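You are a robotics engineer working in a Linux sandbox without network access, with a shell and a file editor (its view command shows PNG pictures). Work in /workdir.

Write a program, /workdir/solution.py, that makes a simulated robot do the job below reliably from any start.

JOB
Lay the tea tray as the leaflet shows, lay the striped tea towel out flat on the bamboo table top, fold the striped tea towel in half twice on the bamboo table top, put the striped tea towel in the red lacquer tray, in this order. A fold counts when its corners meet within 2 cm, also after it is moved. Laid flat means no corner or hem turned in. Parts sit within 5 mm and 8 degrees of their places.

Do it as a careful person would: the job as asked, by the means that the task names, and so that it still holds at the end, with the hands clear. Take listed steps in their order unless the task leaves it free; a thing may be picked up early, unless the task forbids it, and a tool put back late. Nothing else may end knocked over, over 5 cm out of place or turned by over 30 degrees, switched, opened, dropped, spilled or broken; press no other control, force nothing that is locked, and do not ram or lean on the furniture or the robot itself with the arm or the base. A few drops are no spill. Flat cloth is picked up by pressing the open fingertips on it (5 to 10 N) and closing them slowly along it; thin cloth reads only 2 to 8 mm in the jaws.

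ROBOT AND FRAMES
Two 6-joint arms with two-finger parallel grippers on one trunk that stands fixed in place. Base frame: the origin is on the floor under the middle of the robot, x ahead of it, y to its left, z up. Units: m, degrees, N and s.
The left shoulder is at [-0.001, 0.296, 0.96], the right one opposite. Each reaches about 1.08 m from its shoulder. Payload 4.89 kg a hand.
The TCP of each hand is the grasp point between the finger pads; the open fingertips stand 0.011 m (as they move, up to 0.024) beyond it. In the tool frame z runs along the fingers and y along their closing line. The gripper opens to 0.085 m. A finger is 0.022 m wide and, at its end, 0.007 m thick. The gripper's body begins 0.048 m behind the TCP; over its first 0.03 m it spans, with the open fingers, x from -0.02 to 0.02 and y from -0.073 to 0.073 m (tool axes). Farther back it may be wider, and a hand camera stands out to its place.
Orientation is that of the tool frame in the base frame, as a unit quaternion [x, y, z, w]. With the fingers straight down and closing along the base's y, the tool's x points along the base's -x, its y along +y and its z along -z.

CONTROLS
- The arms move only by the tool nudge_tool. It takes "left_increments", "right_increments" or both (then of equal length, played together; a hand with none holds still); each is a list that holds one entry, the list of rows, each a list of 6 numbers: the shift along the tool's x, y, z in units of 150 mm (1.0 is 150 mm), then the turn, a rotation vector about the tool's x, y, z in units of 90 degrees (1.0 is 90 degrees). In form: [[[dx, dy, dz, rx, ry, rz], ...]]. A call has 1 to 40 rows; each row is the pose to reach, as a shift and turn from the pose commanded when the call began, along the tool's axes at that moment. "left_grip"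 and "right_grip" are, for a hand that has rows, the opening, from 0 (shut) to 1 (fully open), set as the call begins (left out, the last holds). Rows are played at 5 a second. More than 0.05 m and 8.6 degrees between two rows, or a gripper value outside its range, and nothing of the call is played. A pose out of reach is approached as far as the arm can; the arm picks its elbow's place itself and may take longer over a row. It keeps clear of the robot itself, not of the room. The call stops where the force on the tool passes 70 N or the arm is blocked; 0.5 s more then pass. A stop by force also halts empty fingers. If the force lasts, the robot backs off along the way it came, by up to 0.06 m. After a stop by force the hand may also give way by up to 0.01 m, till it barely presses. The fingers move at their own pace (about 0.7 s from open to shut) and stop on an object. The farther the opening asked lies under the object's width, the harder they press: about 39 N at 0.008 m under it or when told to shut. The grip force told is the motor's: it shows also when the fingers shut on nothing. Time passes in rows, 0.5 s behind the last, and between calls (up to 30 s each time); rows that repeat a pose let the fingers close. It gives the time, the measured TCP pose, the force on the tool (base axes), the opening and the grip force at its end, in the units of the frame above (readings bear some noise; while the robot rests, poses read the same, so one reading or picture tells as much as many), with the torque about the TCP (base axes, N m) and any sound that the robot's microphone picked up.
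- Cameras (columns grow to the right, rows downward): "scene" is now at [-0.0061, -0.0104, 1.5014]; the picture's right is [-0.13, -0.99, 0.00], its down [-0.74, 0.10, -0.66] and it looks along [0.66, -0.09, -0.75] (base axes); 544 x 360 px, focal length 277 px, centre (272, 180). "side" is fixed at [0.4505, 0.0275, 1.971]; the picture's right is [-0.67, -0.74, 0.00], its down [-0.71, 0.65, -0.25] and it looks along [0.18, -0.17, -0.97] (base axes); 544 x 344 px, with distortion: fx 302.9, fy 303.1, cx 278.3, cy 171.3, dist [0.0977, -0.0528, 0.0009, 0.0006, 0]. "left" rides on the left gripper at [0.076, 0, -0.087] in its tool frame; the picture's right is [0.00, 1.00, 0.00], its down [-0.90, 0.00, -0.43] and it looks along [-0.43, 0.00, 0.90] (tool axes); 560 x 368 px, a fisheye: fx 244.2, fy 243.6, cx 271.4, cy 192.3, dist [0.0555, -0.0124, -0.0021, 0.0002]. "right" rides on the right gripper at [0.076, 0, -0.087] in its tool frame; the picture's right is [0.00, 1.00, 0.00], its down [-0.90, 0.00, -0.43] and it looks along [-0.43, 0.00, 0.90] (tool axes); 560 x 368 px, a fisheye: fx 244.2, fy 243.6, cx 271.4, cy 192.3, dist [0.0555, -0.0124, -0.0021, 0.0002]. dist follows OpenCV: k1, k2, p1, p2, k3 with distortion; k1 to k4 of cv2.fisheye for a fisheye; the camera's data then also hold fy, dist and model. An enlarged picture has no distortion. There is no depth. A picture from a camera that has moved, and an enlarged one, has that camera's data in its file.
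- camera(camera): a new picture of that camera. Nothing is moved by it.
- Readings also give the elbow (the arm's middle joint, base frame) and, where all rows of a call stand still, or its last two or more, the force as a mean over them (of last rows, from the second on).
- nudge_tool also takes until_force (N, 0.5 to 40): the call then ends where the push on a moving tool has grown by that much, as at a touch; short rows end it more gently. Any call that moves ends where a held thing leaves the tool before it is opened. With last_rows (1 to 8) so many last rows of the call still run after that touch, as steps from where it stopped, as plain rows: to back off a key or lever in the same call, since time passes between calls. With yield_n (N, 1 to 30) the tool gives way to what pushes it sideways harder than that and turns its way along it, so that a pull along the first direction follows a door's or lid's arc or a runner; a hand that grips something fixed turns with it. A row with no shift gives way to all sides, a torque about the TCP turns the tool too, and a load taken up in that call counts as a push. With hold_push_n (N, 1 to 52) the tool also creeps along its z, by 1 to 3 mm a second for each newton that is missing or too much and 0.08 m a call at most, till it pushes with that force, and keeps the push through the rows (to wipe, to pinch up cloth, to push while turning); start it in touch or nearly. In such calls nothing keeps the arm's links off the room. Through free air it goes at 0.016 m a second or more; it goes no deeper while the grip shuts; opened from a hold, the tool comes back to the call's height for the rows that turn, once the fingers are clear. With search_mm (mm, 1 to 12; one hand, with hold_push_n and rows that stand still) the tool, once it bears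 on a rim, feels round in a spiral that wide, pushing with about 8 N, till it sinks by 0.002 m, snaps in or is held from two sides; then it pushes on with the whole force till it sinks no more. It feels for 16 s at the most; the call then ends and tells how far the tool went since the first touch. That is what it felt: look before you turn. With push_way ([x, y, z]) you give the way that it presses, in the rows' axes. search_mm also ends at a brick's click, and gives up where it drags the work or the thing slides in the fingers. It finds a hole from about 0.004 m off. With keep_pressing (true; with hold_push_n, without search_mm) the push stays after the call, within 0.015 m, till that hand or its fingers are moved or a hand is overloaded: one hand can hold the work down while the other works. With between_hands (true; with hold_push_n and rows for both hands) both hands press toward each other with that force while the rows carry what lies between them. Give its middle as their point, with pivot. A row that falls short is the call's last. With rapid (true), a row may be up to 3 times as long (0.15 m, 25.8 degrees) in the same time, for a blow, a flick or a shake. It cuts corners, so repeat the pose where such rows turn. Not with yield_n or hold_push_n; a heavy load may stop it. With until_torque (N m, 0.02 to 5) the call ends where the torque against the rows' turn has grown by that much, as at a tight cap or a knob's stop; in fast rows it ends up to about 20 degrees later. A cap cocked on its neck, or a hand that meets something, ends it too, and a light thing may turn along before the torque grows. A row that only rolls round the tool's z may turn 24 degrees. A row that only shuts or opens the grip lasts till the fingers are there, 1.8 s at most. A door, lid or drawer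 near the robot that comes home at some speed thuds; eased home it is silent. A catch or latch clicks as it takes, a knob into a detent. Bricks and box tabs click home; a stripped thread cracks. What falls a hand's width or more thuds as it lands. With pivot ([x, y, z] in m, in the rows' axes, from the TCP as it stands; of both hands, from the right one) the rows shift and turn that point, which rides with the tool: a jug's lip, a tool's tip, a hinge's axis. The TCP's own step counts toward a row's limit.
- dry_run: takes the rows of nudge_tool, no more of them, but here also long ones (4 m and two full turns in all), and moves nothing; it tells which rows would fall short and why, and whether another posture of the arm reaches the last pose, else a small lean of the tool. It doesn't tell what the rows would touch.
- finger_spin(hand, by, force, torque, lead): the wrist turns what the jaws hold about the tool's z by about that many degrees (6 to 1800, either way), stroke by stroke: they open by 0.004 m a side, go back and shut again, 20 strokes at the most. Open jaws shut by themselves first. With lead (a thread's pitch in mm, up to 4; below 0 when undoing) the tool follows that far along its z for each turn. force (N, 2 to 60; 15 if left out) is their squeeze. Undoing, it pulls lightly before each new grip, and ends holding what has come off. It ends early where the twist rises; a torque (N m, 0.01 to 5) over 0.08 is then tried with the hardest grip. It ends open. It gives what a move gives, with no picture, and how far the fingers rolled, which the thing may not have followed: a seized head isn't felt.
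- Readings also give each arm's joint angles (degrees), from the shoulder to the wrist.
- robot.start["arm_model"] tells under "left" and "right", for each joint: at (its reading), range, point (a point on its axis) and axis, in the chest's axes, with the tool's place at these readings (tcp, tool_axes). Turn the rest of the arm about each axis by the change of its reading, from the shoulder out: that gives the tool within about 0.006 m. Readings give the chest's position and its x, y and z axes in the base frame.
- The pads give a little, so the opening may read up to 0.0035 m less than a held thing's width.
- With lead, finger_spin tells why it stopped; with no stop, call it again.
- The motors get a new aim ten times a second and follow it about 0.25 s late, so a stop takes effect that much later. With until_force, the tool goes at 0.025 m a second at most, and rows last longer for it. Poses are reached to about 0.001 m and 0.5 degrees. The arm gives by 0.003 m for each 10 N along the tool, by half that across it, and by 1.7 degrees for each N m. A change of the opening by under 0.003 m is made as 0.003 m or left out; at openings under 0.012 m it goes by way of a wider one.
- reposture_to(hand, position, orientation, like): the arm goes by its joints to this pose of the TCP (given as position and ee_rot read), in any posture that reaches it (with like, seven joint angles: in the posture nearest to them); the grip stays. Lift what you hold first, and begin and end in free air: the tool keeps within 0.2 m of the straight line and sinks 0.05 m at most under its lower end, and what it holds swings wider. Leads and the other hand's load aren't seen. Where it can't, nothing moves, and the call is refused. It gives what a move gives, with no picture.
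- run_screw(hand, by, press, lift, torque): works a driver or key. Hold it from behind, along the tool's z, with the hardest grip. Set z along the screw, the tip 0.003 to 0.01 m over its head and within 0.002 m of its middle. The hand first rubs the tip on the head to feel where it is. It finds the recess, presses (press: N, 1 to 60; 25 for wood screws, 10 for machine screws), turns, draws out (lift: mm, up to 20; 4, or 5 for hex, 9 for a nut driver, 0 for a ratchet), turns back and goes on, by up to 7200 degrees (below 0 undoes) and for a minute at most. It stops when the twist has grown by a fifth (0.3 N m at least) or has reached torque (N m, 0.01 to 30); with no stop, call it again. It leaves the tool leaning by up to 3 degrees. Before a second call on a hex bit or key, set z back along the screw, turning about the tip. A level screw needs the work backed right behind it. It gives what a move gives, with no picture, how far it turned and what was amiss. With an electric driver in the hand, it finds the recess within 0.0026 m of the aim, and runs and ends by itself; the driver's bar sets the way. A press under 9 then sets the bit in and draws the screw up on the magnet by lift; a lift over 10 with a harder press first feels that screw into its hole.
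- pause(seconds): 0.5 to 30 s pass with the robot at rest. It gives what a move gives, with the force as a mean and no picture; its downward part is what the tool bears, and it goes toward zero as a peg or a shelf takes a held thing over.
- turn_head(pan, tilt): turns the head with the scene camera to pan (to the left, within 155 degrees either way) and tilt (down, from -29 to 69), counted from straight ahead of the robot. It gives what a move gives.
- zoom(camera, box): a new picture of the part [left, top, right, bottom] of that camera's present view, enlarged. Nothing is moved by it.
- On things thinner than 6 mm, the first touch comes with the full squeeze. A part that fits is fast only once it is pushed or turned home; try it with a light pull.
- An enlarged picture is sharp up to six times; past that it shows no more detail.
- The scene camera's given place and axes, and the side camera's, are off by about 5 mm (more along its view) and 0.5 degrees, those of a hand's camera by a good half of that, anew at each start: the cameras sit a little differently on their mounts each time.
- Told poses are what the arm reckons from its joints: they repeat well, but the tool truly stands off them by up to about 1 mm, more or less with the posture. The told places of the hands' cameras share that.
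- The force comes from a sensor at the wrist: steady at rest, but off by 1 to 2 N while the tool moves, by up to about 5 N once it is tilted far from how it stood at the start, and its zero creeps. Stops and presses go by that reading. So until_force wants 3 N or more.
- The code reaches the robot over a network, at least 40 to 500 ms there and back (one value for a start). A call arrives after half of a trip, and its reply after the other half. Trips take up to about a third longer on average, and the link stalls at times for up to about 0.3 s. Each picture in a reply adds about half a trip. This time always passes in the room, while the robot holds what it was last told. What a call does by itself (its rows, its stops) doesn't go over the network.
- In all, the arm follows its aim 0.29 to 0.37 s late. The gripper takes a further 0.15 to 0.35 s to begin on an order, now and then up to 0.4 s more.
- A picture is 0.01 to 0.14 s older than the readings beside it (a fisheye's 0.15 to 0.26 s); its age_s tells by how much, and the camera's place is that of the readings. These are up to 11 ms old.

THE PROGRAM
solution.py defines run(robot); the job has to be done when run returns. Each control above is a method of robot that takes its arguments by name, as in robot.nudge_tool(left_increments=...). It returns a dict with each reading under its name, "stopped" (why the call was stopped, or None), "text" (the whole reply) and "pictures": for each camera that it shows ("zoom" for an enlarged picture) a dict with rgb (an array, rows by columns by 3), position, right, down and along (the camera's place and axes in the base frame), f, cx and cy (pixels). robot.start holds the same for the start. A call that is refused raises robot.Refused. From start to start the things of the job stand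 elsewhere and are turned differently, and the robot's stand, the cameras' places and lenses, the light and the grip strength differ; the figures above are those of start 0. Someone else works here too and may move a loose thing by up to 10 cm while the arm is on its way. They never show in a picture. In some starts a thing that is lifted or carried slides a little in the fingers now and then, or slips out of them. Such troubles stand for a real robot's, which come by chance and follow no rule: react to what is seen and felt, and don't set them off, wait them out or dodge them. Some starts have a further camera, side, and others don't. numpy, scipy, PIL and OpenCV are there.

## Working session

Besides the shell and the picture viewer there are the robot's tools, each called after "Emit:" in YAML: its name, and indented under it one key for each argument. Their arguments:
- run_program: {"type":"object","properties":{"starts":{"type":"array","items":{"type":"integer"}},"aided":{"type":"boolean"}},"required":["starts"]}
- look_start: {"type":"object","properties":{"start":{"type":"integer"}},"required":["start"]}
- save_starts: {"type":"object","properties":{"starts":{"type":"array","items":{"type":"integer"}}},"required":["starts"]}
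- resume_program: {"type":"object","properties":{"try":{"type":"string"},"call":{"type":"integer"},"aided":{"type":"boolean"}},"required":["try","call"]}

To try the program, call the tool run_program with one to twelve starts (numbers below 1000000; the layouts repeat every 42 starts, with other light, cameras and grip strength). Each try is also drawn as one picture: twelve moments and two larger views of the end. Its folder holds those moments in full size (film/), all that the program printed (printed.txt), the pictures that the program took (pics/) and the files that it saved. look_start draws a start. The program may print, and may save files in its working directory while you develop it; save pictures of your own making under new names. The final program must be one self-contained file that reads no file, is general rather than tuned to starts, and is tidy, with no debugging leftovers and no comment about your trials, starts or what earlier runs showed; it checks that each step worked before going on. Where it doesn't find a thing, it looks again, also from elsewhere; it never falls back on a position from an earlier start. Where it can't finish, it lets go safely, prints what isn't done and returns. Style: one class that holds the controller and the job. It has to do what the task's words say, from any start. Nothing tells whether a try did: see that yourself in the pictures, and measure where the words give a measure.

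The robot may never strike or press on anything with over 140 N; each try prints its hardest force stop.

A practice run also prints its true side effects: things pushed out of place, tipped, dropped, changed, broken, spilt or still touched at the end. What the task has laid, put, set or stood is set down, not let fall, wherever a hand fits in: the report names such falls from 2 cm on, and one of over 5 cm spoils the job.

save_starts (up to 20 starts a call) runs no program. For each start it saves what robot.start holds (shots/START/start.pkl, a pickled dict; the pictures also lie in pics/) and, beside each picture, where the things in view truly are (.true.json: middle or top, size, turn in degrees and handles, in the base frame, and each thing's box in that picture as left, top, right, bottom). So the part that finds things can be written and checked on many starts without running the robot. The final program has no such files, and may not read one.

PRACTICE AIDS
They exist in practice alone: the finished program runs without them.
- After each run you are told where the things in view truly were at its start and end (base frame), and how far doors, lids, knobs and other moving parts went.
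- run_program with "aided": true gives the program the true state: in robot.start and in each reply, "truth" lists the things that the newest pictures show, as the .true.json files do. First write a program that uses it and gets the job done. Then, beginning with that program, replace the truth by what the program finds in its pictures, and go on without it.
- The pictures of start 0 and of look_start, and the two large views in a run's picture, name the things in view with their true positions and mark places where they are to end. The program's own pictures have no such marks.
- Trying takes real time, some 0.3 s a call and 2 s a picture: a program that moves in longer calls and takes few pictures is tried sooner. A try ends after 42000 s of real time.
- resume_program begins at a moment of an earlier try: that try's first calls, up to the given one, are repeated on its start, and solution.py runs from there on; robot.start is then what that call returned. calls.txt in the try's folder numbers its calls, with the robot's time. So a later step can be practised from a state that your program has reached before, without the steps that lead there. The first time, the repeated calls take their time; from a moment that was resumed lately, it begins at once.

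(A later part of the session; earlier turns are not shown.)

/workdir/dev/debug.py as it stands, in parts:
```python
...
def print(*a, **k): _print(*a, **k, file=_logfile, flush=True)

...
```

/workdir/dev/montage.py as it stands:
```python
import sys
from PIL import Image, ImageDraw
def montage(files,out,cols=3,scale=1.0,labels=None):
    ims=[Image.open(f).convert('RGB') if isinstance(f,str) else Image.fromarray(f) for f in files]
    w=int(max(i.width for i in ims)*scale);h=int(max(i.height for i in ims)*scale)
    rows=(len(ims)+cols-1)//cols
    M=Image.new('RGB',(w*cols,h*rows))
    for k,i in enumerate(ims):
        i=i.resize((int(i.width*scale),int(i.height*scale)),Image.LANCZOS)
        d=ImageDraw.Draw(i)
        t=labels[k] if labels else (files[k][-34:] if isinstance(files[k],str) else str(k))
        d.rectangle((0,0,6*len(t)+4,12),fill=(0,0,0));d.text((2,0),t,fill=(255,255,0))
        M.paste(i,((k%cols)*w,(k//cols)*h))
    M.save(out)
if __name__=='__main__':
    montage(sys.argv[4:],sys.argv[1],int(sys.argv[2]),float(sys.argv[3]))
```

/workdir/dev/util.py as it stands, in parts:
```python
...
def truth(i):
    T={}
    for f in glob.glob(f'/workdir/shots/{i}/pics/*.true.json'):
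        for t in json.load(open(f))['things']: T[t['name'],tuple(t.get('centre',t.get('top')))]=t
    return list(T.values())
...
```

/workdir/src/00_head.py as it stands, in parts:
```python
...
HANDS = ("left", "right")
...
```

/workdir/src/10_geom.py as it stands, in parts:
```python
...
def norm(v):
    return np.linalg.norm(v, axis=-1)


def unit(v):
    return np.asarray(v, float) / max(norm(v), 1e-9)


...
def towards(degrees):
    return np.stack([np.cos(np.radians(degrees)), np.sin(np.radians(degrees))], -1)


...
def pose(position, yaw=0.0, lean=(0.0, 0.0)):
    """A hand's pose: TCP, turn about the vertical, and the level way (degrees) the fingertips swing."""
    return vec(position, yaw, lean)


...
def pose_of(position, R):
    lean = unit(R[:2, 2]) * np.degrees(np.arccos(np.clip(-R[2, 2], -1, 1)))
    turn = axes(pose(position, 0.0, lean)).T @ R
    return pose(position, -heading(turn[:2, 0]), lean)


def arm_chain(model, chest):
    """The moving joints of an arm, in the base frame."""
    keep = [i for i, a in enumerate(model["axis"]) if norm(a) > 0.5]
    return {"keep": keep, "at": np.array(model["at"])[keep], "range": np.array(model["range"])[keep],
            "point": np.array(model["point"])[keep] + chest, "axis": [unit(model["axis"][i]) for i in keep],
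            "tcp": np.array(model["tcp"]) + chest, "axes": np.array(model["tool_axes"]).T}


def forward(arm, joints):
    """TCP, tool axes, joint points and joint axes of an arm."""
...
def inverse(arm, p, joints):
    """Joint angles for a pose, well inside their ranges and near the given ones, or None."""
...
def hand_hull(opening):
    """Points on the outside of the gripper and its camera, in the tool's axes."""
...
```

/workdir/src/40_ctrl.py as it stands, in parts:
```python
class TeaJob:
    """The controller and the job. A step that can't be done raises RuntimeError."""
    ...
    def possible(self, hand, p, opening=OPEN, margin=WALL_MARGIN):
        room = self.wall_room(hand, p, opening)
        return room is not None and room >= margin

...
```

```bash
cd /workdir && cat dev/mk.sh dev/debug.py dev/cl0.py dev/e5.py dev/e6.py dev/last.sh dev/util.py dev/blob.py
```

```text
cd /workdir; cat src/[0-8]*.py dev/debug.py $1 > solution.py; python3 -c "import ast;ast.parse(open('solution.py').read())"


import time, pickle, traceback
np.set_printoptions(precision=4, suppress=True, linewidth=200)
class Dev(TeaJob):
    def __init__(s, robot):
        s.t0 = time.time(); s.n = 0; s.truth = {}; s.tag = ''
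        s.note(robot.start)
        super().__init__(robot)
    def note(s, r):
        names = {t['name'] for t in r.get('truth', [])}
        for n in names: s.truth[n] = [t for t in r['truth'] if t['name'] == n]
    def call(s, name, **kw):
        r = super().call(name, **kw); s.n += 1; s.note(r)
        if r.get('stopped') and 'as much as was asked' not in r['stopped']: s.log('STOP', r['stopped'])
        for k in r:
            if 'sound' in k or 'heard' in k or 'short' in k: s.log(k, r[k])
        return r
    def log(s, *a): print(f"[{s.n}|{s.now['time_s']:.0f}s|{time.time()-s.t0:.0f}]", *a)
    def look(s, hand, *a, **k):
        pic = super().look(hand, *a, **k)
        d = {k: v for k, v in pic.items() if k not in ('tone','rgb','mask')}
        d.update(png=cv2.imencode('.png',np.dstack([pic['rgb'],pic['mask']]))[1], truth=dict(s.truth), hand=hand, tag=s.tag, now={k:v for k,v in s.now.items() if k not in('pictures','truth')})
        pickle.dump(d, open(f'look{s.n:03d}.pkl', 'wb'))
        return pic

def brief(v):
    if isinstance(v, dict): return 'pic' if 'rgb' in v else {k: brief(x) for k, x in v.items()}
    if isinstance(v, np.ndarray): return v.round(4).tolist() if v.size <= 12 else f'arr{v.shape}'
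    if isinstance(v, (list, tuple)): return [brief(x) for x in v[:8]]
    if isinstance(v, (float, np.floating)): return round(float(v), 4)
    if isinstance(v, np.bool_): return bool(v)
    return v
def trace(*names):
    for name in names:
        def wrapit(name=name):
            f = getattr(TeaJob, name)
            def g(s, *a, **k):
                old, s.tag = s.tag, name
                r = f(s, *a, **k); s.tag = old
                s.log(name, brief(a), '->', brief(r)); return r
            setattr(Dev, name, g)
        wrapit()
def tracef(*names):
    for name in names:
        def wrapit(name=name):
            f = globals()[name]
            def g(*a, **k):
                r = f(*a, **k); print('   ', name, brief(a), '->', brief(r)); return r
            globals()[name] = g
        wrapit()
_logfile = open('log.txt', 'w')
_print = print
def print(*a, **k): _print(*a, **k, file=_logfile, flush=True)

import base64, zlib, types
def checkpoint(s, name=''):
    d = {k: v for k, v in s.__dict__.items() if k not in ('robot', 'first', 'now', 't0')}
    pickle.dump(d, open(f'state{s.n:03d}.pkl', 'wb')); s.log('CHECKPOINT', s.n, name)
def resumed(robot):
    first, state = pickle.loads(zlib.decompress(base64.b64decode(BLOB)))
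    s = Dev(types.SimpleNamespace(start=first)); s.robot = robot; s.__dict__.update(state)
    s.call('pause', seconds=0.5)
    return s
def corners(s): return np.array(s.truth['striped tea towel'][0]['own_corners'])
def rep(s,tag,at=None,r=120):
    sc=s.call('camera',camera='scene')['pictures']['scene'] if not hasattr(s,'sc') else s.sc; s.sc={k:v for k,v in sc.items() if k!='rgb'}
    u=project(sc,vec(s.front+.2,s.wall+.44,.85) if at is None else at); s.call('zoom',camera='scene',box=[int(u[0]-r),int(u[1]-r/1.5),int(u[0]+r),int(u[1]+r/1.5)])
    t=s.truth['striped tea towel'][0]; s.log(tag,t['own_corners'],t['lies_open'],t['top_z'],[(s.opening(h),s.now[h+'_force']) for h in HANDS])
def pinch(s,T,opening=.03,force=7,pics=False):
    z=TABLE+fingertip(opening)
    s.travel({h:pose(vec(xy,z+.03),yaw) for h,(xy,yaw) in T.items()},grip=opening,height=TABLE+.12)
    s.move({h:[pose(vec(xy,z+.002),yaw)] for h,(xy,yaw) in T.items()},speed=.06)
    s.set_grip(T,opening,hold=3,hold_push_n=force); s.log('pressed',brief([(s.at(h)[2],s.now[h+'_force']) for h in T]))
    if pics:
        for h in T: s.look(h,vec(T[h][0],TABLE),.05)
    s.set_grip(T,0,hold=5,hold_push_n=force); s.log('shut',brief([(s.at(h)[2],s.now[h+'_force'],s.opening(h)) for h in T]))
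    if pics:
        for h in T: s.look(h,vec(T[h][0],TABLE),.05)
def view(s,h):
    s.travel({h:s.leaned(h,vec(s.front+.22,s.wall+.44,1.06))}); s.look(h,vec(s.front+.2,s.wall+.44,TABLE),.27)
def yaw_along(d,mid=0): return mid+wrap(heading(d)-mid,180)
def both(s,x,z,yc,half,yl,yr): return {'left':s.leaned('left',vec(x,yc+half,z),yl),'right':s.leaned('right',vec(x,yc-half,z),yr)}
def mv(s,*ws,**k): s.move({h:[w[h] for w in ws] for h in HANDS},**k)
def corners(s): return np.array(s.truth['striped tea towel'][0]['own_corners'])
def rep(s,tag,at=None,r=120):
    sc=s.call('camera',camera='scene')['pictures']['scene'] if not hasattr(s,'sc') else s.sc; s.sc={k:v for k,v in sc.items() if k!='rgb'}
    u=project(sc,vec(s.front+.2,s.wall+.44,.85) if at is None else at); s.call('zoom',camera='scene',box=[int(u[0]-r),int(u[1]-r/1.5),int(u[0]+r),int(u[1]+r/1.5)])
    t=s.truth['striped tea towel'][0]; s.log(tag,t['own_corners'],t['lies_open'],t['top_z'],[(s.opening(h),s.now[h+'_force']) for h in HANDS])
def pinch(s,T,opening=.03,force=7,pics=False):
    z=TABLE+fingertip(opening)
    s.travel({h:pose(vec(xy,z+.03),yaw) for h,(xy,yaw) in T.items()},grip=opening,height=TABLE+.12)
    s.move({h:[pose(vec(xy,z+.002),yaw)] for h,(xy,yaw) in T.items()},speed=.06)
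    s.set_grip(T,opening,hold=3,hold_push_n=force); s.log('pressed',brief([(s.at(h)[2],s.now[h+'_force']) for h in T]))
    if pics:
        for h in T: s.look(h,vec(T[h][0],TABLE),.05)
    s.set_grip(T,0,hold=5,hold_push_n=force); s.log('shut',brief([(s.at(h)[2],s.now[h+'_force'],s.opening(h)) for h in T]))
    if pics:
        for h in T: s.look(h,vec(T[h][0],TABLE),.05)
def view(s,h):
    s.travel({h:s.leaned(h,vec(s.front+.22,s.wall+.44,1.06))}); s.look(h,vec(s.front+.2,s.wall+.44,TABLE),.27)
def yaw_along(d,mid=0): return mid+wrap(heading(d)-mid,180)
def both(s,x,z,yc,half,yl,yr): return {'left':s.leaned('left',vec(x,yc+half,z),yl),'right':s.leaned('right',vec(x,yc-half,z),yr)}
def mv(s,*ws,**k): s.move({h:[w[h] for w in ws] for h in HANDS},**k)
def run(robot):
    s=resumed(robot); F,W=s.front,s.wall
    s.truth={}; rep(s,'start'); C=corners(s); mid=np.array(s.truth['striped tea towel'][0]['centre'])
    d=unit((mid-C[2])[:2])
    pinch(s,{'right':(C[2][:2]+.018*d,yaw_along(d,30))})
    s.go('right',s.shifted('right',.15*Z),s.leaned('right',vec(F+.2,W+.45,1.22),30),s.leaned('right',vec(F+.13,W+.58,1.22),30),hold=3)
    s.go('right',s.leaned('right',vec(F+.13,W+.54,1.15),30),pose((F+.13,W+.18,.87),60)); rep(s,'streak')
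    C=corners(s); d=unit((C[2]-C[0])[:2])
    pinch(s,{'left':(C[0][:2]+.018*d,yaw_along(d,-30))},pics=True)
    yc=W+.44
    mv(s,both(s,F+.13,1.03,yc,.19,-90,90),both(s,F+.28,1.03,yc,.205,-90,90),hold=3); rep(s,'diag')
    mv(s,both(s,F+.28,1.03,yc,.212,-90,90),hold=3); rep(s,'diag')
    mv(s,both(s,F+.26,.96,yc,.212,-90,90),both(s,F+.04,.78,yc-.03,.212,-90,90),speed=.15)
    s.set_grip(['right'],.03); s.go('right',s.shifted('right',.1*Z)); view(s,'right'); C=corners(s)
    k=3; d=unit((C[0]+C[2])[:2]/2-C[k][:2]); checkpoint(s)
    pinch(s,{'right':(C[k][:2]+.018*d,yaw_along(d,0))},pics=True)
    mv(s,both(s,F+.15,1.0,yc,.11,-90,45),both(s,F+.32,1.13,yc,.135,-90,90),hold=3); rep(s,'edge')
    mv(s,both(s,F+.33,1.07,yc,.135,-70,70),both(s,F+.03,.772,yc,.135,-45,45),speed=.15); rep(s,'laid')
    s.set_grip(HANDS,.03); s.move({h:[s.shifted(h,.1*Z)] for h in HANDS}); s.travel({'left':LEFT_REST}); view(s,'right'); rep(s,'free'); checkpoint(s)
def corners(s): return np.array(s.truth['striped tea towel'][0]['own_corners'])
def rep(s,tag,at=None,r=120):
    sc=s.call('camera',camera='scene')['pictures']['scene'] if not hasattr(s,'sc') else s.sc; s.sc={k:v for k,v in sc.items() if k!='rgb'}
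    u=project(sc,vec(s.front+.2,s.wall+.44,.85) if at is None else at); s.call('zoom',camera='scene',box=[int(u[0]-r),int(u[1]-r/1.5),int(u[0]+r),int(u[1]+r/1.5)])
    t=s.truth['striped tea towel'][0]; s.log(tag,t['own_corners'],t['lies_open'],t['top_z'],[(s.opening(h),s.now[h+'_force']) for h in HANDS])
def pinch(s,T,opening=.03,force=7,pics=False):
    z=TABLE+fingertip(opening)
    s.travel({h:pose(vec(xy,z+.03),yaw) for h,(xy,yaw) in T.items()},grip=opening,height=TABLE+.12)
    s.move({h:[pose(vec(xy,z+.002),yaw)] for h,(xy,yaw) in T.items()},speed=.06)
    s.set_grip(T,opening,hold=3,hold_push_n=force); s.log('pressed',brief([(s.at(h)[2],s.now[h+'_force']) for h in T]))
    if pics:
        for h in T: s.look(h,vec(T[h][0],TABLE),.05)
    s.set_grip(T,0,hold=5,hold_push_n=force); s.log('shut',brief([(s.at(h)[2],s.now[h+'_force'],s.opening(h)) for h in T]))
    if pics:
        for h in T: s.look(h,vec(T[h][0],TABLE),.05)
def view(s,h):
    s.travel({h:s.leaned(h,vec(s.front+.22,s.wall+.44,1.06))}); s.look(h,vec(s.front+.2,s.wall+.44,TABLE),.27)
def yaw_along(d,mid=0): return mid+wrap(heading(d)-mid,180)
def both(s,x,z,yc,half,yl,yr): return {'left':s.leaned('left',vec(x,yc+half,z),yl),'right':s.leaned('right',vec(x,yc-half,z),yr)}
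def mv(s,*ws,**k): s.move({h:[w[h] for w in ws] for h in HANDS},**k)
def run(robot):
    s=resumed(robot); F,W=s.front,s.wall; yc=W+.44
    for op,ins in ((.042,.026),(.055,.033),(.07,.04)):
        rep(s,'before'); C=corners(s); k=3; d=unit(unit((C[0]-C[3])[:2])+unit((C[2]-C[3])[:2]))
        pinch(s,{'right':(C[k][:2]+ins*d,yaw_along(d,0))},op,pics=True)
        if s.opening('right')>.001: break
        s.set_grip(['right'],.03); s.go('right',s.shifted('right',.05*Z))
    mv(s,both(s,F+.15,1.0,yc,.10,-90,45),both(s,F+.32,1.12,yc,.125,-90,90),hold=3); rep(s,'edge')
    mv(s,both(s,F+.33,1.06,yc,.125,-70,70),both(s,F+.04,.772,yc,.125,-45,45),speed=.15); rep(s,'laid')
    s.set_grip(HANDS,.04); s.move({h:[s.shifted(h,.1*Z)] for h in HANDS}); s.travel({'left':LEFT_REST}); view(s,'right'); rep(s,'free'); checkpoint(s)
cd /workdir; date; R=$(ls -d runs/* | tail -1); echo $R; cut -c1-240 $R/log.txt; tail -1 $R/calls.txt; python3 - $R $1 $2 <<'P'
import sys,glob; sys.path.insert(0,'dev')
from montage import montage
from PIL import Image; import numpy as np
fs=sorted(glob.glob(sys.argv[1]+'/pics/*zoom.png')); n=int(sys.argv[2]) if len(sys.argv)>2 else 4; w=int(sys.argv[3]) if len(sys.argv)>3 else 400
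def sq(f):
    i=Image.open(f).convert('RGB'); m=min(i.size); a=(i.width-m)//2
    return np.array(i.resize((w,int(w*i.height/i.width)),Image.LANCZOS))
montage([sq(f) for f in fs],'view/m.jpg',n,1,[f[-12:-9] for f in fs])
P
import glob, json, pickle, sys
sys.path.insert(0,'/workdir/dev')
from montage import montage
from PIL import Image
for f in sorted(glob.glob('/workdir/src/[0-3]*.py')): exec(compile(open(f).read(),f,'exec'))
np.set_printoptions(precision=4, suppress=True, linewidth=200)
def truth(i):
    T={}
    for f in glob.glob(f'/workdir/shots/{i}/pics/*.true.json'):
        for t in json.load(open(f))['things']: T[t['name'],tuple(t.get('centre',t.get('top')))]=t
    return list(T.values())
def prep(pic):
    pic['tone']=(pic['rgb'].astype(np.float32)+1)/wood_colour(pic['rgb'],pic['mask']); return pic
def startpic(i,h):
    st=pickle.load(open(f'/workdir/shots/{i}/start.pkl','rb')); pic=st['pictures'][h]
    pic['mask']=unhidden(pic,np.array(st[h+'_position']),Rotation.from_quat(st[h+'_ee_rot']).as_matrix(),st[h+'_gripper_width']) if h!='scene' else np.ones(pic['rgb'].shape[:2],np.uint8)
    return prep(pic)
def filepic(f):
    pic={k:(np.array(v) if isinstance(v,list) else v) for k,v in json.load(open(f.replace('.png','.json'))).items()}
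    pic['rgb']=np.array(Image.open(f).convert('RGB')); pic['mask']=np.ones(pic['rgb'].shape[:2],np.uint8)
    return prep(pic)
def disp(tone,seen=None):
    im=np.clip(tone*np.array([190,150,95]),0,255).astype(np.uint8)
    if seen is not None: im[~seen]=im[~seen]//2+np.array([60,0,60],np.uint8)
    return im
def flip(im): return np.ascontiguousarray(im[::-1,::-1])
def lookpic(f):
    p=pickle.load(open(f,'rb')); im=cv2.imdecode(p.pop('png'),cv2.IMREAD_UNCHANGED); p['rgb']=np.ascontiguousarray(im[...,:3]); p['mask']=np.ascontiguousarray(im[...,3]); p['file']=f
    return prep(p)
def looks(pat,tag=None):
    out=[]
    for f in sorted(glob.glob(f'/workdir/runs/{pat}/**/look*.pkl',recursive=True)):
        p=lookpic(f)
        if tag is None or p['tag']==tag: out.append(p)
    return out
# usage: blob.py start (statefile | python dict)
import sys,pickle,base64,zlib,numpy as np
st=pickle.load(open(f'/workdir/shots/{sys.argv[1]}/start.pkl','rb'))
for p in st['pictures'].values(): p['rgb']=p['rgb']*0
state=pickle.load(open(sys.argv[2],'rb')) if sys.argv[2].endswith('.pkl') else eval(sys.argv[2])
open('/workdir/solution.py','a').write('\nBLOB=%r\n'%base64.b64encode(zlib.compress(pickle.dumps((st,state)))).decode())
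```

```bash
cd /workdir && sh dev/last.sh; ls runs/010_start2 runs/010_start2/film; cat runs/010_start2/printed.txt | head -50; python3 - <<'P'
import json
d=json.load(open('shots/0/pics/000_scene.true.json'))
for t in d['things']: print(t)
print({k:v for k,v in d.items() if k!='things'})
P
```

```text
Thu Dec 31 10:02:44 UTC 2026
runs/010_start2
[118|210s|10] before [[0.478, 0.048, 0.765], [0.668, -0.22, 0.741], [0.476, -0.416, 0.754], [0.674, -0.158, 0.741]] 0.55 0.765 [(0.0024, [0.1, 0.4, 0.7]), (0.0304, [-0.5, 0.0, -0.7])]
[121|215s|62] pressed [[0.7644, [-1.5, -0.8, 6.4]]]
[123|222s|141] shut [[0.7666, [0.6, -2.0, 6.4], 0.002]]
[126|226s|185] edge [[0.76, -0.009, 1.103], [0.738, -0.025, 0.787], [0.809, -0.28, 0.775], [0.761, -0.251, 1.103]] 0.16 1.104 [(0.0024, [-0.1, 0.2, 0.4]), (0.002, [-0.4, -0.3, -1.6])]
[128|230s|226] laid [[0.466, -0.016, 0.756], [0.735, -0.03, 0.741], [0.779, -0.294, 0.755], [0.499, -0.265, 0.757]] 0.77 0.764 [(0.0027, [0.7, 0.1, 1.1]), (0.0016, [-0.6, -0.4, -0.3])]
[134|239s|260] free [[0.455, -0.018, 0.741], [0.735, -0.03, 0.741], [0.779, -0.294, 0.755], [0.453, -0.285, 0.75]] 0.81 0.764 [(0.0408, [0.1, 0.0, 0.1]), (0.0396, [0.0, -0.2, -0.7])]
[134|239s|260] CHECKPOINT 134 
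134 238.9 s zoom
runs/010_start2:
calls.txt
film
film.png
log.txt
look122.pkl
look124.pkl
look133.pkl
pics
printed.txt
solution.py
state134.pkl

runs/010_start2/film:
00_159s.png
01_172s.png
02_172s.png
03_184s.png
04_193s.png
05_193s.png
06_205s.png
07_205s.png
08_222s.png
09_236s.png
10_236s.png
11_239s.png
{'name': 'clay teapot', 'centre': [0.616, -0.486, 0.767], 'size': [0.12, 0.066, 0.055], 'yaw': -85.0, 'tilt': 0, 'foot_top_z': [0.74, 0.795], 'box': [366, 166, 396, 186]}
{'name': 'teapot lid', 'centre': [0.533, -0.4, 0.754], 'size': [0.049, 0.049, 0.028], 'yaw': -167.0, 'tilt': 0, 'foot_top_z': [0.74, 0.768], 'box': [356, 194, 371, 206]}
{'name': 'small tea cup', 'centre': [0.576, -0.161, 0.756], 'size': [0.05, 0.049, 0.033], 'yaw': -163.0, 'tilt': 0, 'foot_top_z': [0.74, 0.773], 'box': [286, 188, 301, 202]}
{'name': 'small tea cup', 'centre': [0.538, -0.291, 0.756], 'size': [0.05, 0.049, 0.033], 'yaw': 76.0, 'tilt': 0, 'foot_top_z': [0.74, 0.773], 'box': [326, 192, 341, 207]}
{'name': 'small tea cup', 'centre': [0.773, -0.27, 0.756], 'size': [0.05, 0.049, 0.033], 'yaw': 49.0, 'tilt': 0, 'foot_top_z': [0.74, 0.773], 'box': [305, 147, 318, 160]}
{'name': 'striped tea towel', 'centre': [0.71, -0.042, 0.76], 'corners': [[0.622, -0.089, 0.766], [0.681, -0.174, 0.741], [0.8, 0.019, 0.741], [0.704, 0.074, 0.747]], 'top_z': 0.798, 'own_corners': [[0.745, 0.074, 0.741], [0.672, -0.015, 0.742], [0.694, -0.168, 0.741], [0.753, 0.017, 0.758]], 'lies_open': 0.23, 'box': [224, 156, 291, 189]}
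{'name': 'bamboo table top', 'top': [0.834, -0.12, 0.74], 'size': [0.93, 0.69], 'yaw': -90.0}
{'name': 'towel tray', 'top': [0.635, 0.181, 0.744], 'size': [0.207, 0.237], 'yaw': -89.0}
{'name': 'red lacquer tray', 'centre': [0.635, 0.181, 0.749], 'size': [0.215, 0.245, 0.018], 'yaw': -89.0, 'tilt': 0, 'foot_top_z': [0.74, 0.758], 'box': [158, 166, 226, 230]}
{'time_s': 0.0}
```

View /workdir/view/m.jpg

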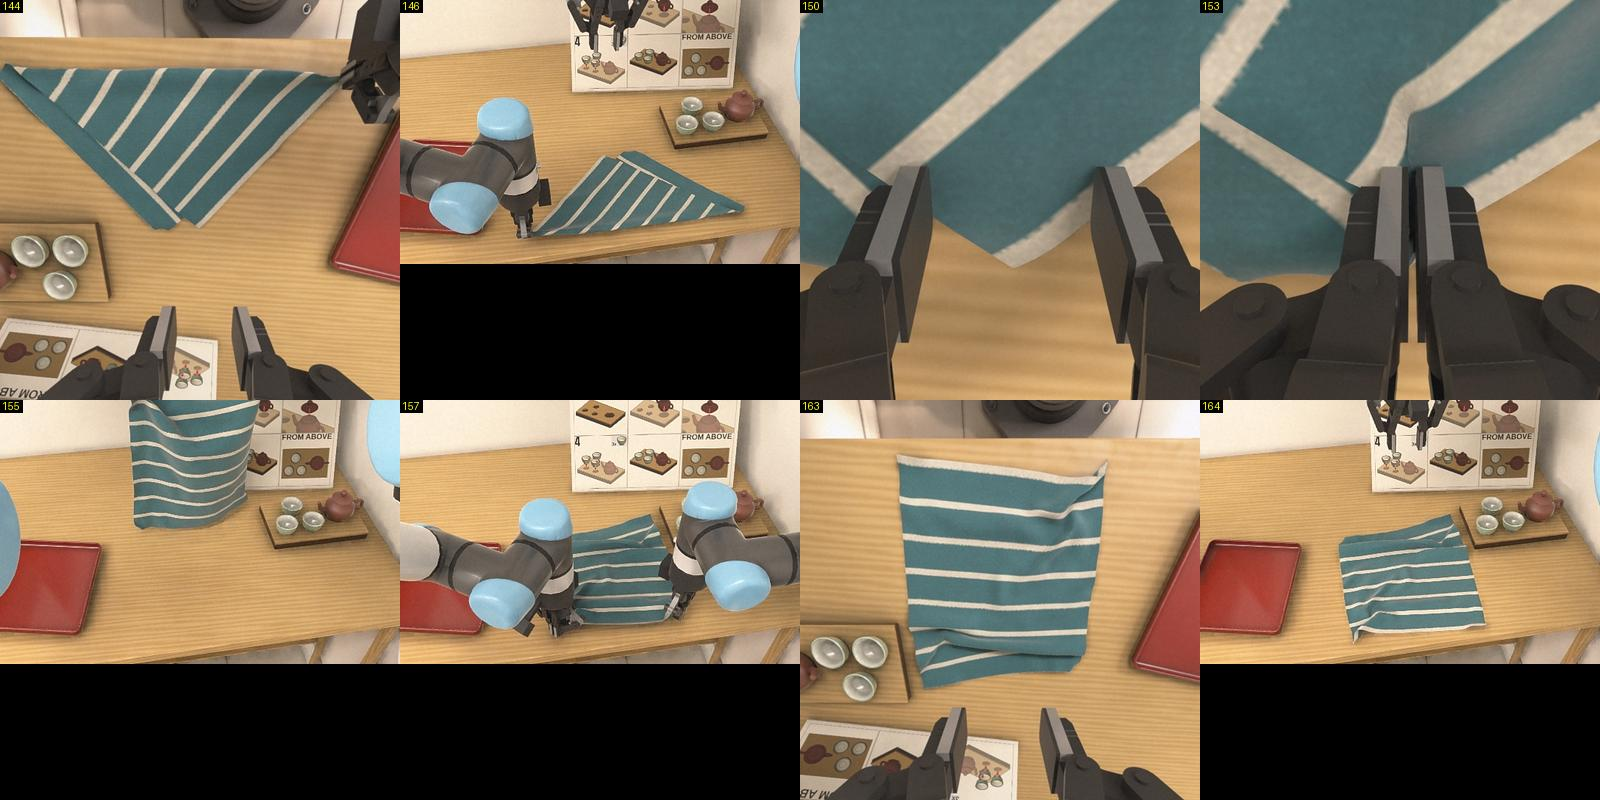

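View /workdir/start0/pics/000_scene.png

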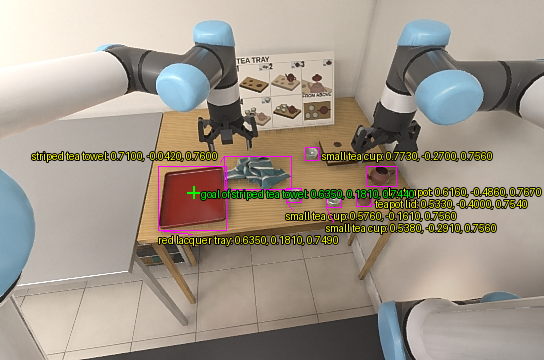

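```bash
cd /workdir && cat > dev/t8.py <<'P'
exec(open('/workdir/dev/util.py').read())
for i in range(32):
    T={t['name']:t for t in truth(i)}
    tb=np.array(T['bamboo table top']['top']); F,W=tb[0]-.345,tb[1]-.465
    t=T['striped tea towel']; c=np.array(t['corners'])[:,:2]-(F,W); r=T['red lacquer tray']
    oc=np.array(t['own_corners'])
    print(i,'F %.3f W %.3f'%(F,W),'heap x %.2f..%.2f y %.2f..%.2f'%(c[:,0].min(),c[:,0].max(),c[:,1].min(),c[:,1].max()),t['lies_open'],t['top_z'],'low corners',(oc[:,2]<.745).sum(),'red',np.round(np.array(r['centre'][:2])-(F,W),3),r['yaw'],r['size'])
st=pickle.load(open('/workdir/shots/0/start.pkl','rb'))
for h in HANDS:
    a=arm_chain(st['arm_model'][h],np.array(st['chest position'])); print(h,a['range'].tolist()); 
    tcp,R,p,w=forward(a,a['at']); print(np.c_[p,w],tcp)
P
python3 dev/t8.py
```

```text
0 F 0.489 W -0.585 heap x 0.13..0.31 y 0.41..0.66 0.23 0.798 low corners 3 red [0.146 0.766] -89.0 [0.215, 0.245, 0.018]
1 F 0.439 W -0.585 heap x 0.20..0.38 y 0.34..0.56 0.24 0.815 low corners 3 red [0.303 0.796] -95.0 [0.215, 0.245, 0.018]
2 F 0.439 W -0.585 heap x 0.28..0.43 y 0.33..0.55 0.22 0.812 low corners 3 red [0.2   0.784] -103.0 [0.215, 0.245, 0.018]Traceback (most recent call last):
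  File "/workdir/dev/t8.py", line 4, in <module>
    tb=np.array(T['bamboo table top']['top']); F,W=tb[0]-.345,tb[1]-.465
                ~^^^^^^^^^^^^^^^^^^^^
KeyError: 'bamboo table top'
```

View /workdir/runs/010_start2/film.png

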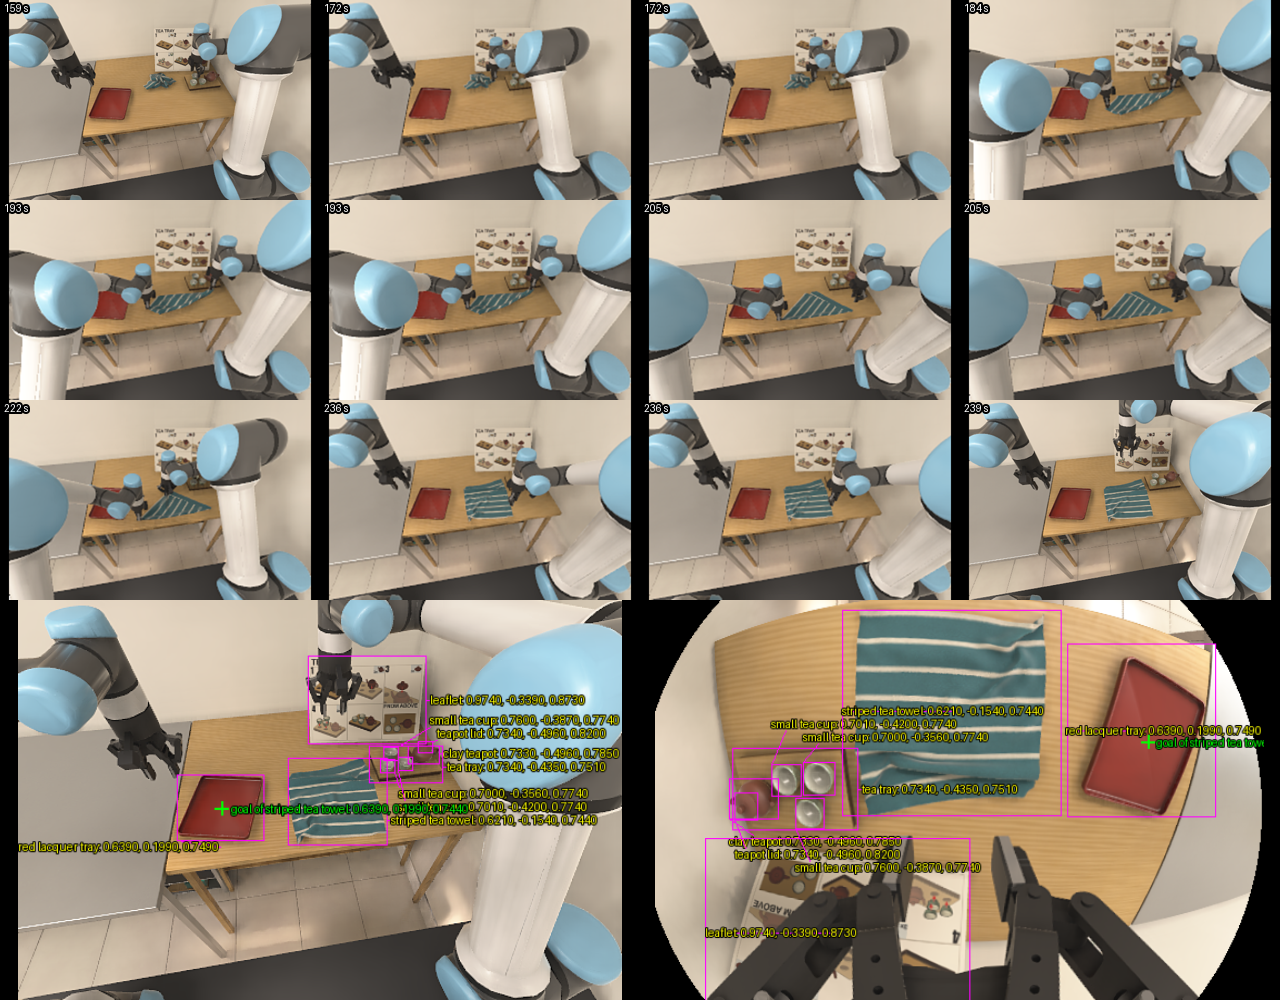

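```bash
cd /workdir && cat > dev/t8.py <<'P'
exec(open('/workdir/dev/util.py').read())
for i in range(32):
    T={t['name']:t for t in truth(i)}
    if 'bamboo table top' in T: tb=np.array(T['bamboo table top']['top'])
    elif 'tea tray' in T: tb=np.array(T['tea tray']['centre'])+(.05,.315,0)
    else: continue
    F,W=tb[0]-.345,tb[1]-.465
    s='%2d F %.2f W %.2f'%(i,F,W)
    if 'striped tea towel' in T:
        t=T['striped tea towel']; c=np.array(t['corners'])[:,:2]-(F,W); oc=np.array(t['own_corners'])
        s+=' heap x %.2f..%.2f y %.2f..%.2f'%(c[:,0].min(),c[:,0].max(),c[:,1].min(),c[:,1].max())+' %.2f %.3f low %d'%(t['lies_open'],t['top_z'],(oc[:,2]<.745).sum())
    if 'red lacquer tray' in T:
        r=T['red lacquer tray']; s+=' red %s %d'%(np.round(np.array(r['centre'][:2])-(F,W),2),r['yaw'])
    print(s)
st=pickle.load(open('/workdir/shots/0/start.pkl','rb'))
for h in HANDS:
    a=arm_chain(st['arm_model'][h],np.array(st['chest position'])); print(h,a['range'].tolist()); 
    tcp,R,p,w=forward(a,a['at']); print(np.c_[p,w].round(3),tcp)
P
python3 dev/t8.py
```

```text
 0 F 0.49 W -0.58 heap x 0.13..0.31 y 0.41..0.66 0.23 0.798 low 3 red [0.15 0.77] -89
 1 F 0.44 W -0.58 heap x 0.20..0.38 y 0.34..0.56 0.24 0.815 low 3 red [0.3 0.8] -95
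 2 F 0.44 W -0.58 heap x 0.28..0.43 y 0.33..0.55 0.22 0.812 low 3 red [0.2  0.78] -103
 4 F 0.44 W -0.58 heap x 0.21..0.37 y 0.34..0.58 0.21 0.818 low 3 red [0.28 0.78] -95
 5 F 0.54 W -0.69 heap x 0.19..0.37 y 0.38..0.62 0.24 0.815 low 4 red [0.24 0.76] -109
 6 F 0.54 W -0.69 heap x 0.21..0.39 y 0.34..0.57 0.25 0.818 low 3 red [0.19 0.76] -86
 7 F 0.44 W -0.58 heap x 0.22..0.41 y 0.31..0.52 0.27 0.806 low 4 red [0.23 0.78] -81
 8 F 0.44 W -0.69 heap x 0.24..0.40 y 0.35..0.58 0.22 0.818 low 3 red [0.15 0.79] -95
 9 F 0.44 W -0.58 heap x 0.16..0.32 y 0.39..0.62 0.23 0.806 low 3 red [0.26 0.78] -98
10 F 0.44 W -0.58 heap x 0.21..0.42 y 0.37..0.60 0.26 0.810 low 4 red [0.25 0.78] -96
11 F 0.44 W -0.58 heap x 0.12..0.31 y 0.36..0.60 0.24 0.812 low 4 red [0.21 0.75] -83
12 F 0.44 W -0.58 heap x 0.23..0.40 y 0.30..0.55 0.24 0.805 low 3 red [0.21 0.75] -88
13 F 0.39 W -0.64 heap x 0.26..0.40 y 0.33..0.57 0.22 0.818 low 3 red [0.23 0.76] -114
14 F 0.49 W -0.64 heap x 0.16..0.35 y 0.34..0.58 0.26 0.804 low 3 red [0.27 0.75] -93
15 F 0.44 W -0.58 heap x 0.17..0.36 y 0.28..0.52 0.25 0.816 low 4 red [0.18 0.76] -109
16 F 0.44 W -0.58 heap x 0.20..0.29 y 0.44..0.62 0.19 0.807 low 3 red [0.22 0.78] -88
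17 F 0.54 W -0.64 heap x 0.14..0.30 y 0.40..0.62 0.23 0.802 low 3 red [0.25 0.78] -102
18 F 0.44 W -0.64 heap x 0.23..0.35 y 0.37..0.56 0.20 0.815 low 3 red [0.19 0.75] -81
19 F 0.49 W -0.64 heap x 0.16..0.33 y 0.39..0.61 0.20 0.804 low 4 red [0.15 0.76] -89
20 F 0.49 W -0.64 heap x 0.15..0.35 y 0.38..0.61 0.22 0.814 low 3 red [0.15 0.76] -98
21 F 0.34 W -0.69 heap x 0.13..0.32 y 0.40..0.62 0.23 0.808 low 4 red [0.22 0.75] -98
22 F 0.44 W -0.58 heap x 0.24..0.41 y 0.41..0.66 0.24 0.796 low 3 red [0.29 0.77] -104
23 F 0.49 W -0.64 heap x 0.14..0.33 y 0.41..0.62 0.24 0.798 low 4 red [0.24 0.78] -91
24 F 0.39 W -0.58 heap x 0.24..0.44 y 0.33..0.57 0.24 0.814 low 3 red [0.14 0.77] -87
25 F 0.44 W -0.58 heap x 0.27..0.43 y 0.33..0.55 0.23 0.818 low 3 red [0.22 0.77] -107
26 F 0.54 W -0.64 heap x 0.16..0.32 y 0.39..0.61 0.22 0.802 low 3 red [0.18 0.78] -100
27 F 0.44 W -0.69 heap x 0.19..0.34 y 0.37..0.62 0.25 0.807 low 3 red [0.23 0.79] -99
28 F 0.49 W -0.64 heap x 0.17..0.38 y 0.37..0.60 0.27 0.804 low 3 red [0.17 0.79] -94
29 F 0.39 W -0.64 heap x 0.24..0.43 y 0.34..0.58 0.26 0.816 low 3 red [0.28 0.79] -96
30 F 0.44 W -0.58 heap x 0.23..0.38 y 0.38..0.62 0.21 0.807 low 3 red [0.18 0.77] -72
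31 F 0.54 W -0.64 heap x 0.16..0.35 y 0.39..0.63 0.24 0.814 low 3
left [[-170.0, 170.0], [-95.0, 112.0], [2.0, 164.0], [-66.0, 273.0], [-170.0, 170.0], [-175.0, 175.0]]
[[ 0.06   0.42   0.96   0.     0.    -1.   ]
 [-0.001  0.296  0.96   0.441  0.897  0.   ]
 [ 0.186  0.35   1.36   0.441  0.897  0.   ]
 [ 0.526  0.183  1.259 -0.441 -0.897  0.   ]
 [ 0.47   0.069  1.259  0.897 -0.441 -0.   ]
 [ 0.56   0.025  1.159  0.    -0.     1.   ]] [0.5597 0.0249 1.017 ]
right [[-170.0, 170.0], [-95.0, 112.0], [2.0, 164.0], [-66.0, 273.0], [-170.0, 170.0], [-175.0, 175.0]]
[[ 0.06  -0.42   0.96   0.     0.     1.   ]
 [ 0.077 -0.283  0.96   0.123  0.992  0.   ]
 [-0.042 -0.4    1.372  0.123  0.992  0.   ]
 [ 0.336 -0.447  1.278 -0.123 -0.992  0.   ]
 [ 0.352 -0.321  1.278 -0.992  0.123  0.001]
 [ 0.451 -0.333  1.178 -0.     0.001 -1.   ]] [ 0.4508 -0.3331  1.0364]
```

```bash
cd /workdir && cat > dev/t9.py <<'P'
exec(open('/workdir/dev/util.py').read())
import types
exec(open('/workdir/src/40_ctrl.py').read())
st=pickle.load(open('/workdir/shots/0/start.pkl','rb'))
s=TeaJob(types.SimpleNamespace(start=st))
def balls(hand,p):
    arm=s.arm[hand]; seed=arm['at'].copy(); seed[-1]+=np.sign(arm["axis"][-1][2])*(p[3]-pose_of(arm["tcp"],arm["axes"])[3])
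    j=inverse(arm,p,seed)
    if j is None: return None
    tcp,R,P,w=forward(arm,j); top=tcp-.242*R[:,2]
    ext=lambda a,b:a+.02*unit(a-b)
    segs=[(P[2],P[3],.05),(ext(P[3],P[4]),P[4],.047),(ext(P[4],top),top,.047),(ext(top,tcp),tcp-.1*R[:,2],.045)]
    B=[np.c_[np.linspace(a,b,10),np.full(10,r)] for a,b,r in segs]
    H=tcp+hand_hull(.045)@R.T
    return np.vstack(B+[np.c_[H,np.full(len(H),.003)]])
def gap(l,r):
    a,b=balls('left',l),balls('right',r)
    if a is None: return 'L!'
    if b is None: return 'R!'
    return '%3.0f'%(1000*(norm(a[:,None,:3]-b[None,:,:3])-a[:,3:]-b[:,3]).min())+('w' if not s.possible('right',r,.045) else '')
def tp(x,y,z,yaw,tilt,roll=0): return pose((x,y,z),yaw,towards(yaw)*tilt+towards(yaw+90)*roll)
if __name__=='__main__':
  for F,W in ((.34,-.685),(.39,-.585),(.44,-.585),(.49,-.635),(.54,-.635),(.54,-.685)):
    s.wall=W; yc=W+.445; print('F,W',F,W)
    print(' far corners',[gap(tp(F+.345,yc+.127,.765,45,t),tp(F+.345,yc-.127,.765,-45,0)) for t in (0,20,40)],[gap(tp(F+.345,yc+.127,.765,0,t),tp(F+.345,yc-.127,.765,0,t)) for t in (0,10,20,30,40)],
          'over edge',[gap(tp(F-.06,yc+.127,z,45,0),tp(F-.06,yc-.127,z,-45,0)) for z in (.8,1.1)],
          'high far',[gap(pose((F+.36,yc+.127,1.1),-45,(t,0)),pose((F+.36,yc-.127,1.1),45,(t,0))) for t in (0,20,30,40,50,60)])
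    print(' fold1',[[gap(tp(F+.04,yc+dy,z,0,t),tp(F+.33,yc+dy,z,0,0)) for t in (0,15,30)] for dy,z in ((0,.765),(-.08,.92),(.12,.765))],
          'rolled',[gap(tp(F+.04,yc+.12,.765,0,0,r),tp(F+.33,yc+.12,.765,0,0,r)) for r in (-30,-45)],[gap(tp(F+.04,yc-.07,.765,0,0,r),tp(F+.33,yc-.07,.765,0,0,r)) for r in (30,45)])
    print(' fold2',[[gap(tp(F+x,yc+.08,z,-90,a),tp(F+x,yc-.02,z,90,b)) for a,b in ((0,0),(10,10),(20,20),(30,10))] for x,z in ((.19,.765),(.27,.95),(.03,.765))])
    print(' tray',[[gap(tp(F+x,W+.83,z,-90,a),tp(F+x,W+.73,z,90,b)) for a,b in ((0,0),(10,10),(20,20),(10,30))] for x,z in ((.42,.92),(.05,.765))])
P
python3 dev/t9.py
```

```text
F,W 0.34 -0.685
 far corners [' 63', ' 45', ' 34'] ['102', '102', '102', '102', '102'] over edge ['R!', ' 63'] high far ['L!', '116', '116', '116', '117', '116']
 fold1 [[' 77', '135', '176'], [' 39', ' 63', '104'], [' 83', '141', '180']] rolled [' 98', '112'] ['L!', 'L!']
 fold2 [['  6', ' 43', ' 58', ' 59'], ['  6', ' 43', ' 58', ' 59'], ['  6', ' 43', ' 58', ' 59']]
 tray [['  6', ' 43', ' 58', ' 59'], ['  6', ' 43', ' 58', ' 59']]
F,W 0.39 -0.585
 far corners [' 63', ' 45', ' 36'] ['102', '102', '102', '102', '102'] over edge [' 63', ' 63'] high far ['117', '116', '116', '117', '117', '117']
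 fold1 [[' 81', '139', '180'], [' 72', ' 94', '129'], [' 89', '147', '180']] rolled ['106', '121'] [' 69', ' 68']
 fold2 [['  6', ' 43', ' 58', ' 59'], ['  6', ' 43', ' 58', ' 59'], ['  6', ' 43', ' 58', ' 59']]
 tray [['R!', 'R!', ' 58', ' 59'], ['  6', ' 43', ' 58', ' 59']]
F,W 0.44 -0.585
 far corners [' 63', ' 45', ' 36'] ['102', '102', '102', '102', '102'] over edge [' 63', ' 63'] high far ['L!', '116', '116', '117', '117', '117']
 fold1 [[' 80', '138', '179'], [' 66', ' 84', '113'], [' 88', '145', '179']] rolled ['103', 'R!'] [' 60', 'L!']
 fold2 [['  6', ' 43', ' 58', ' 59'], ['  6', ' 43', ' 58', ' 59'], ['  6', ' 43', ' 58', ' 59']]
 tray [['R!', 'R!', 'R!', 'R!'], ['  6', ' 43', ' 58', ' 59']]
F,W 0.49 -0.635
 far corners ['L!', ' 45', ' 36'] ['L!', '102', '102', '102', '102'] over edge [' 63', ' 63'] high far ['L!', 'L!', '116', '117', '117', '116']
 fold1 [[' 78', '115', '156'], [' 44', ' 54', ' 77'], [' 83', '141', '180']] rolled [' 96', 'R!'] ['L!', 'L!']
 fold2 [['  6', ' 43', ' 58', ' 59'], ['  6', ' 43', ' 58', ' 59'], ['  6', ' 43', ' 58', ' 59']]
 tray [['R!', 'R!', 'R!', 'R!'], ['  6', ' 43', ' 58', ' 59']]
F,W 0.54 -0.635
 far corners ['L!', 'L!', 'L!'] ['L!', 'L!', '102', '102', '102'] over edge [' 63', ' 63'] high far ['L!', 'L!', 'L!', '117', '116', '117']
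 fold1 [[' 76', ' 99', '132'], [' 39', ' 44', ' 59'], [' 82', '131', '159']] rolled ['R!', 'R!'] ['L!', 'L!']
 fold2 [['  6', ' 43', ' 58', ' 59'], ['L!', 'L!', ' 58', ' 59'], ['  6', ' 43', ' 58', ' 59']]
 tray [['L!', 'L!', 'L!', 'L!'], ['  6', ' 43', ' 58', ' 59']]
F,W 0.54 -0.685
 far corners ['L!', 'L!', 'L!'] ['L!', 'L!', 'L!', '102', '102'] over edge [' 63', ' 63'] high far ['L!', 'L!', 'L!', 'L!', '117', '116']
 fold1 [[' 62', ' 85', '120'], ['L!', ' 24', ' 39'], [' 80', '118', '148']] rolled ['R!', 'R!'] ['L!', 'L!']
 fold2 [['  6', ' 43', ' 58', ' 59'], ['L!', 'L!', 'L!', ' 59'], ['  6', ' 43', ' 58', ' 59']]
 tray [['L!', 'L!', 'L!', 'L!'], ['  6', ' 43', ' 58', ' 59']]
```

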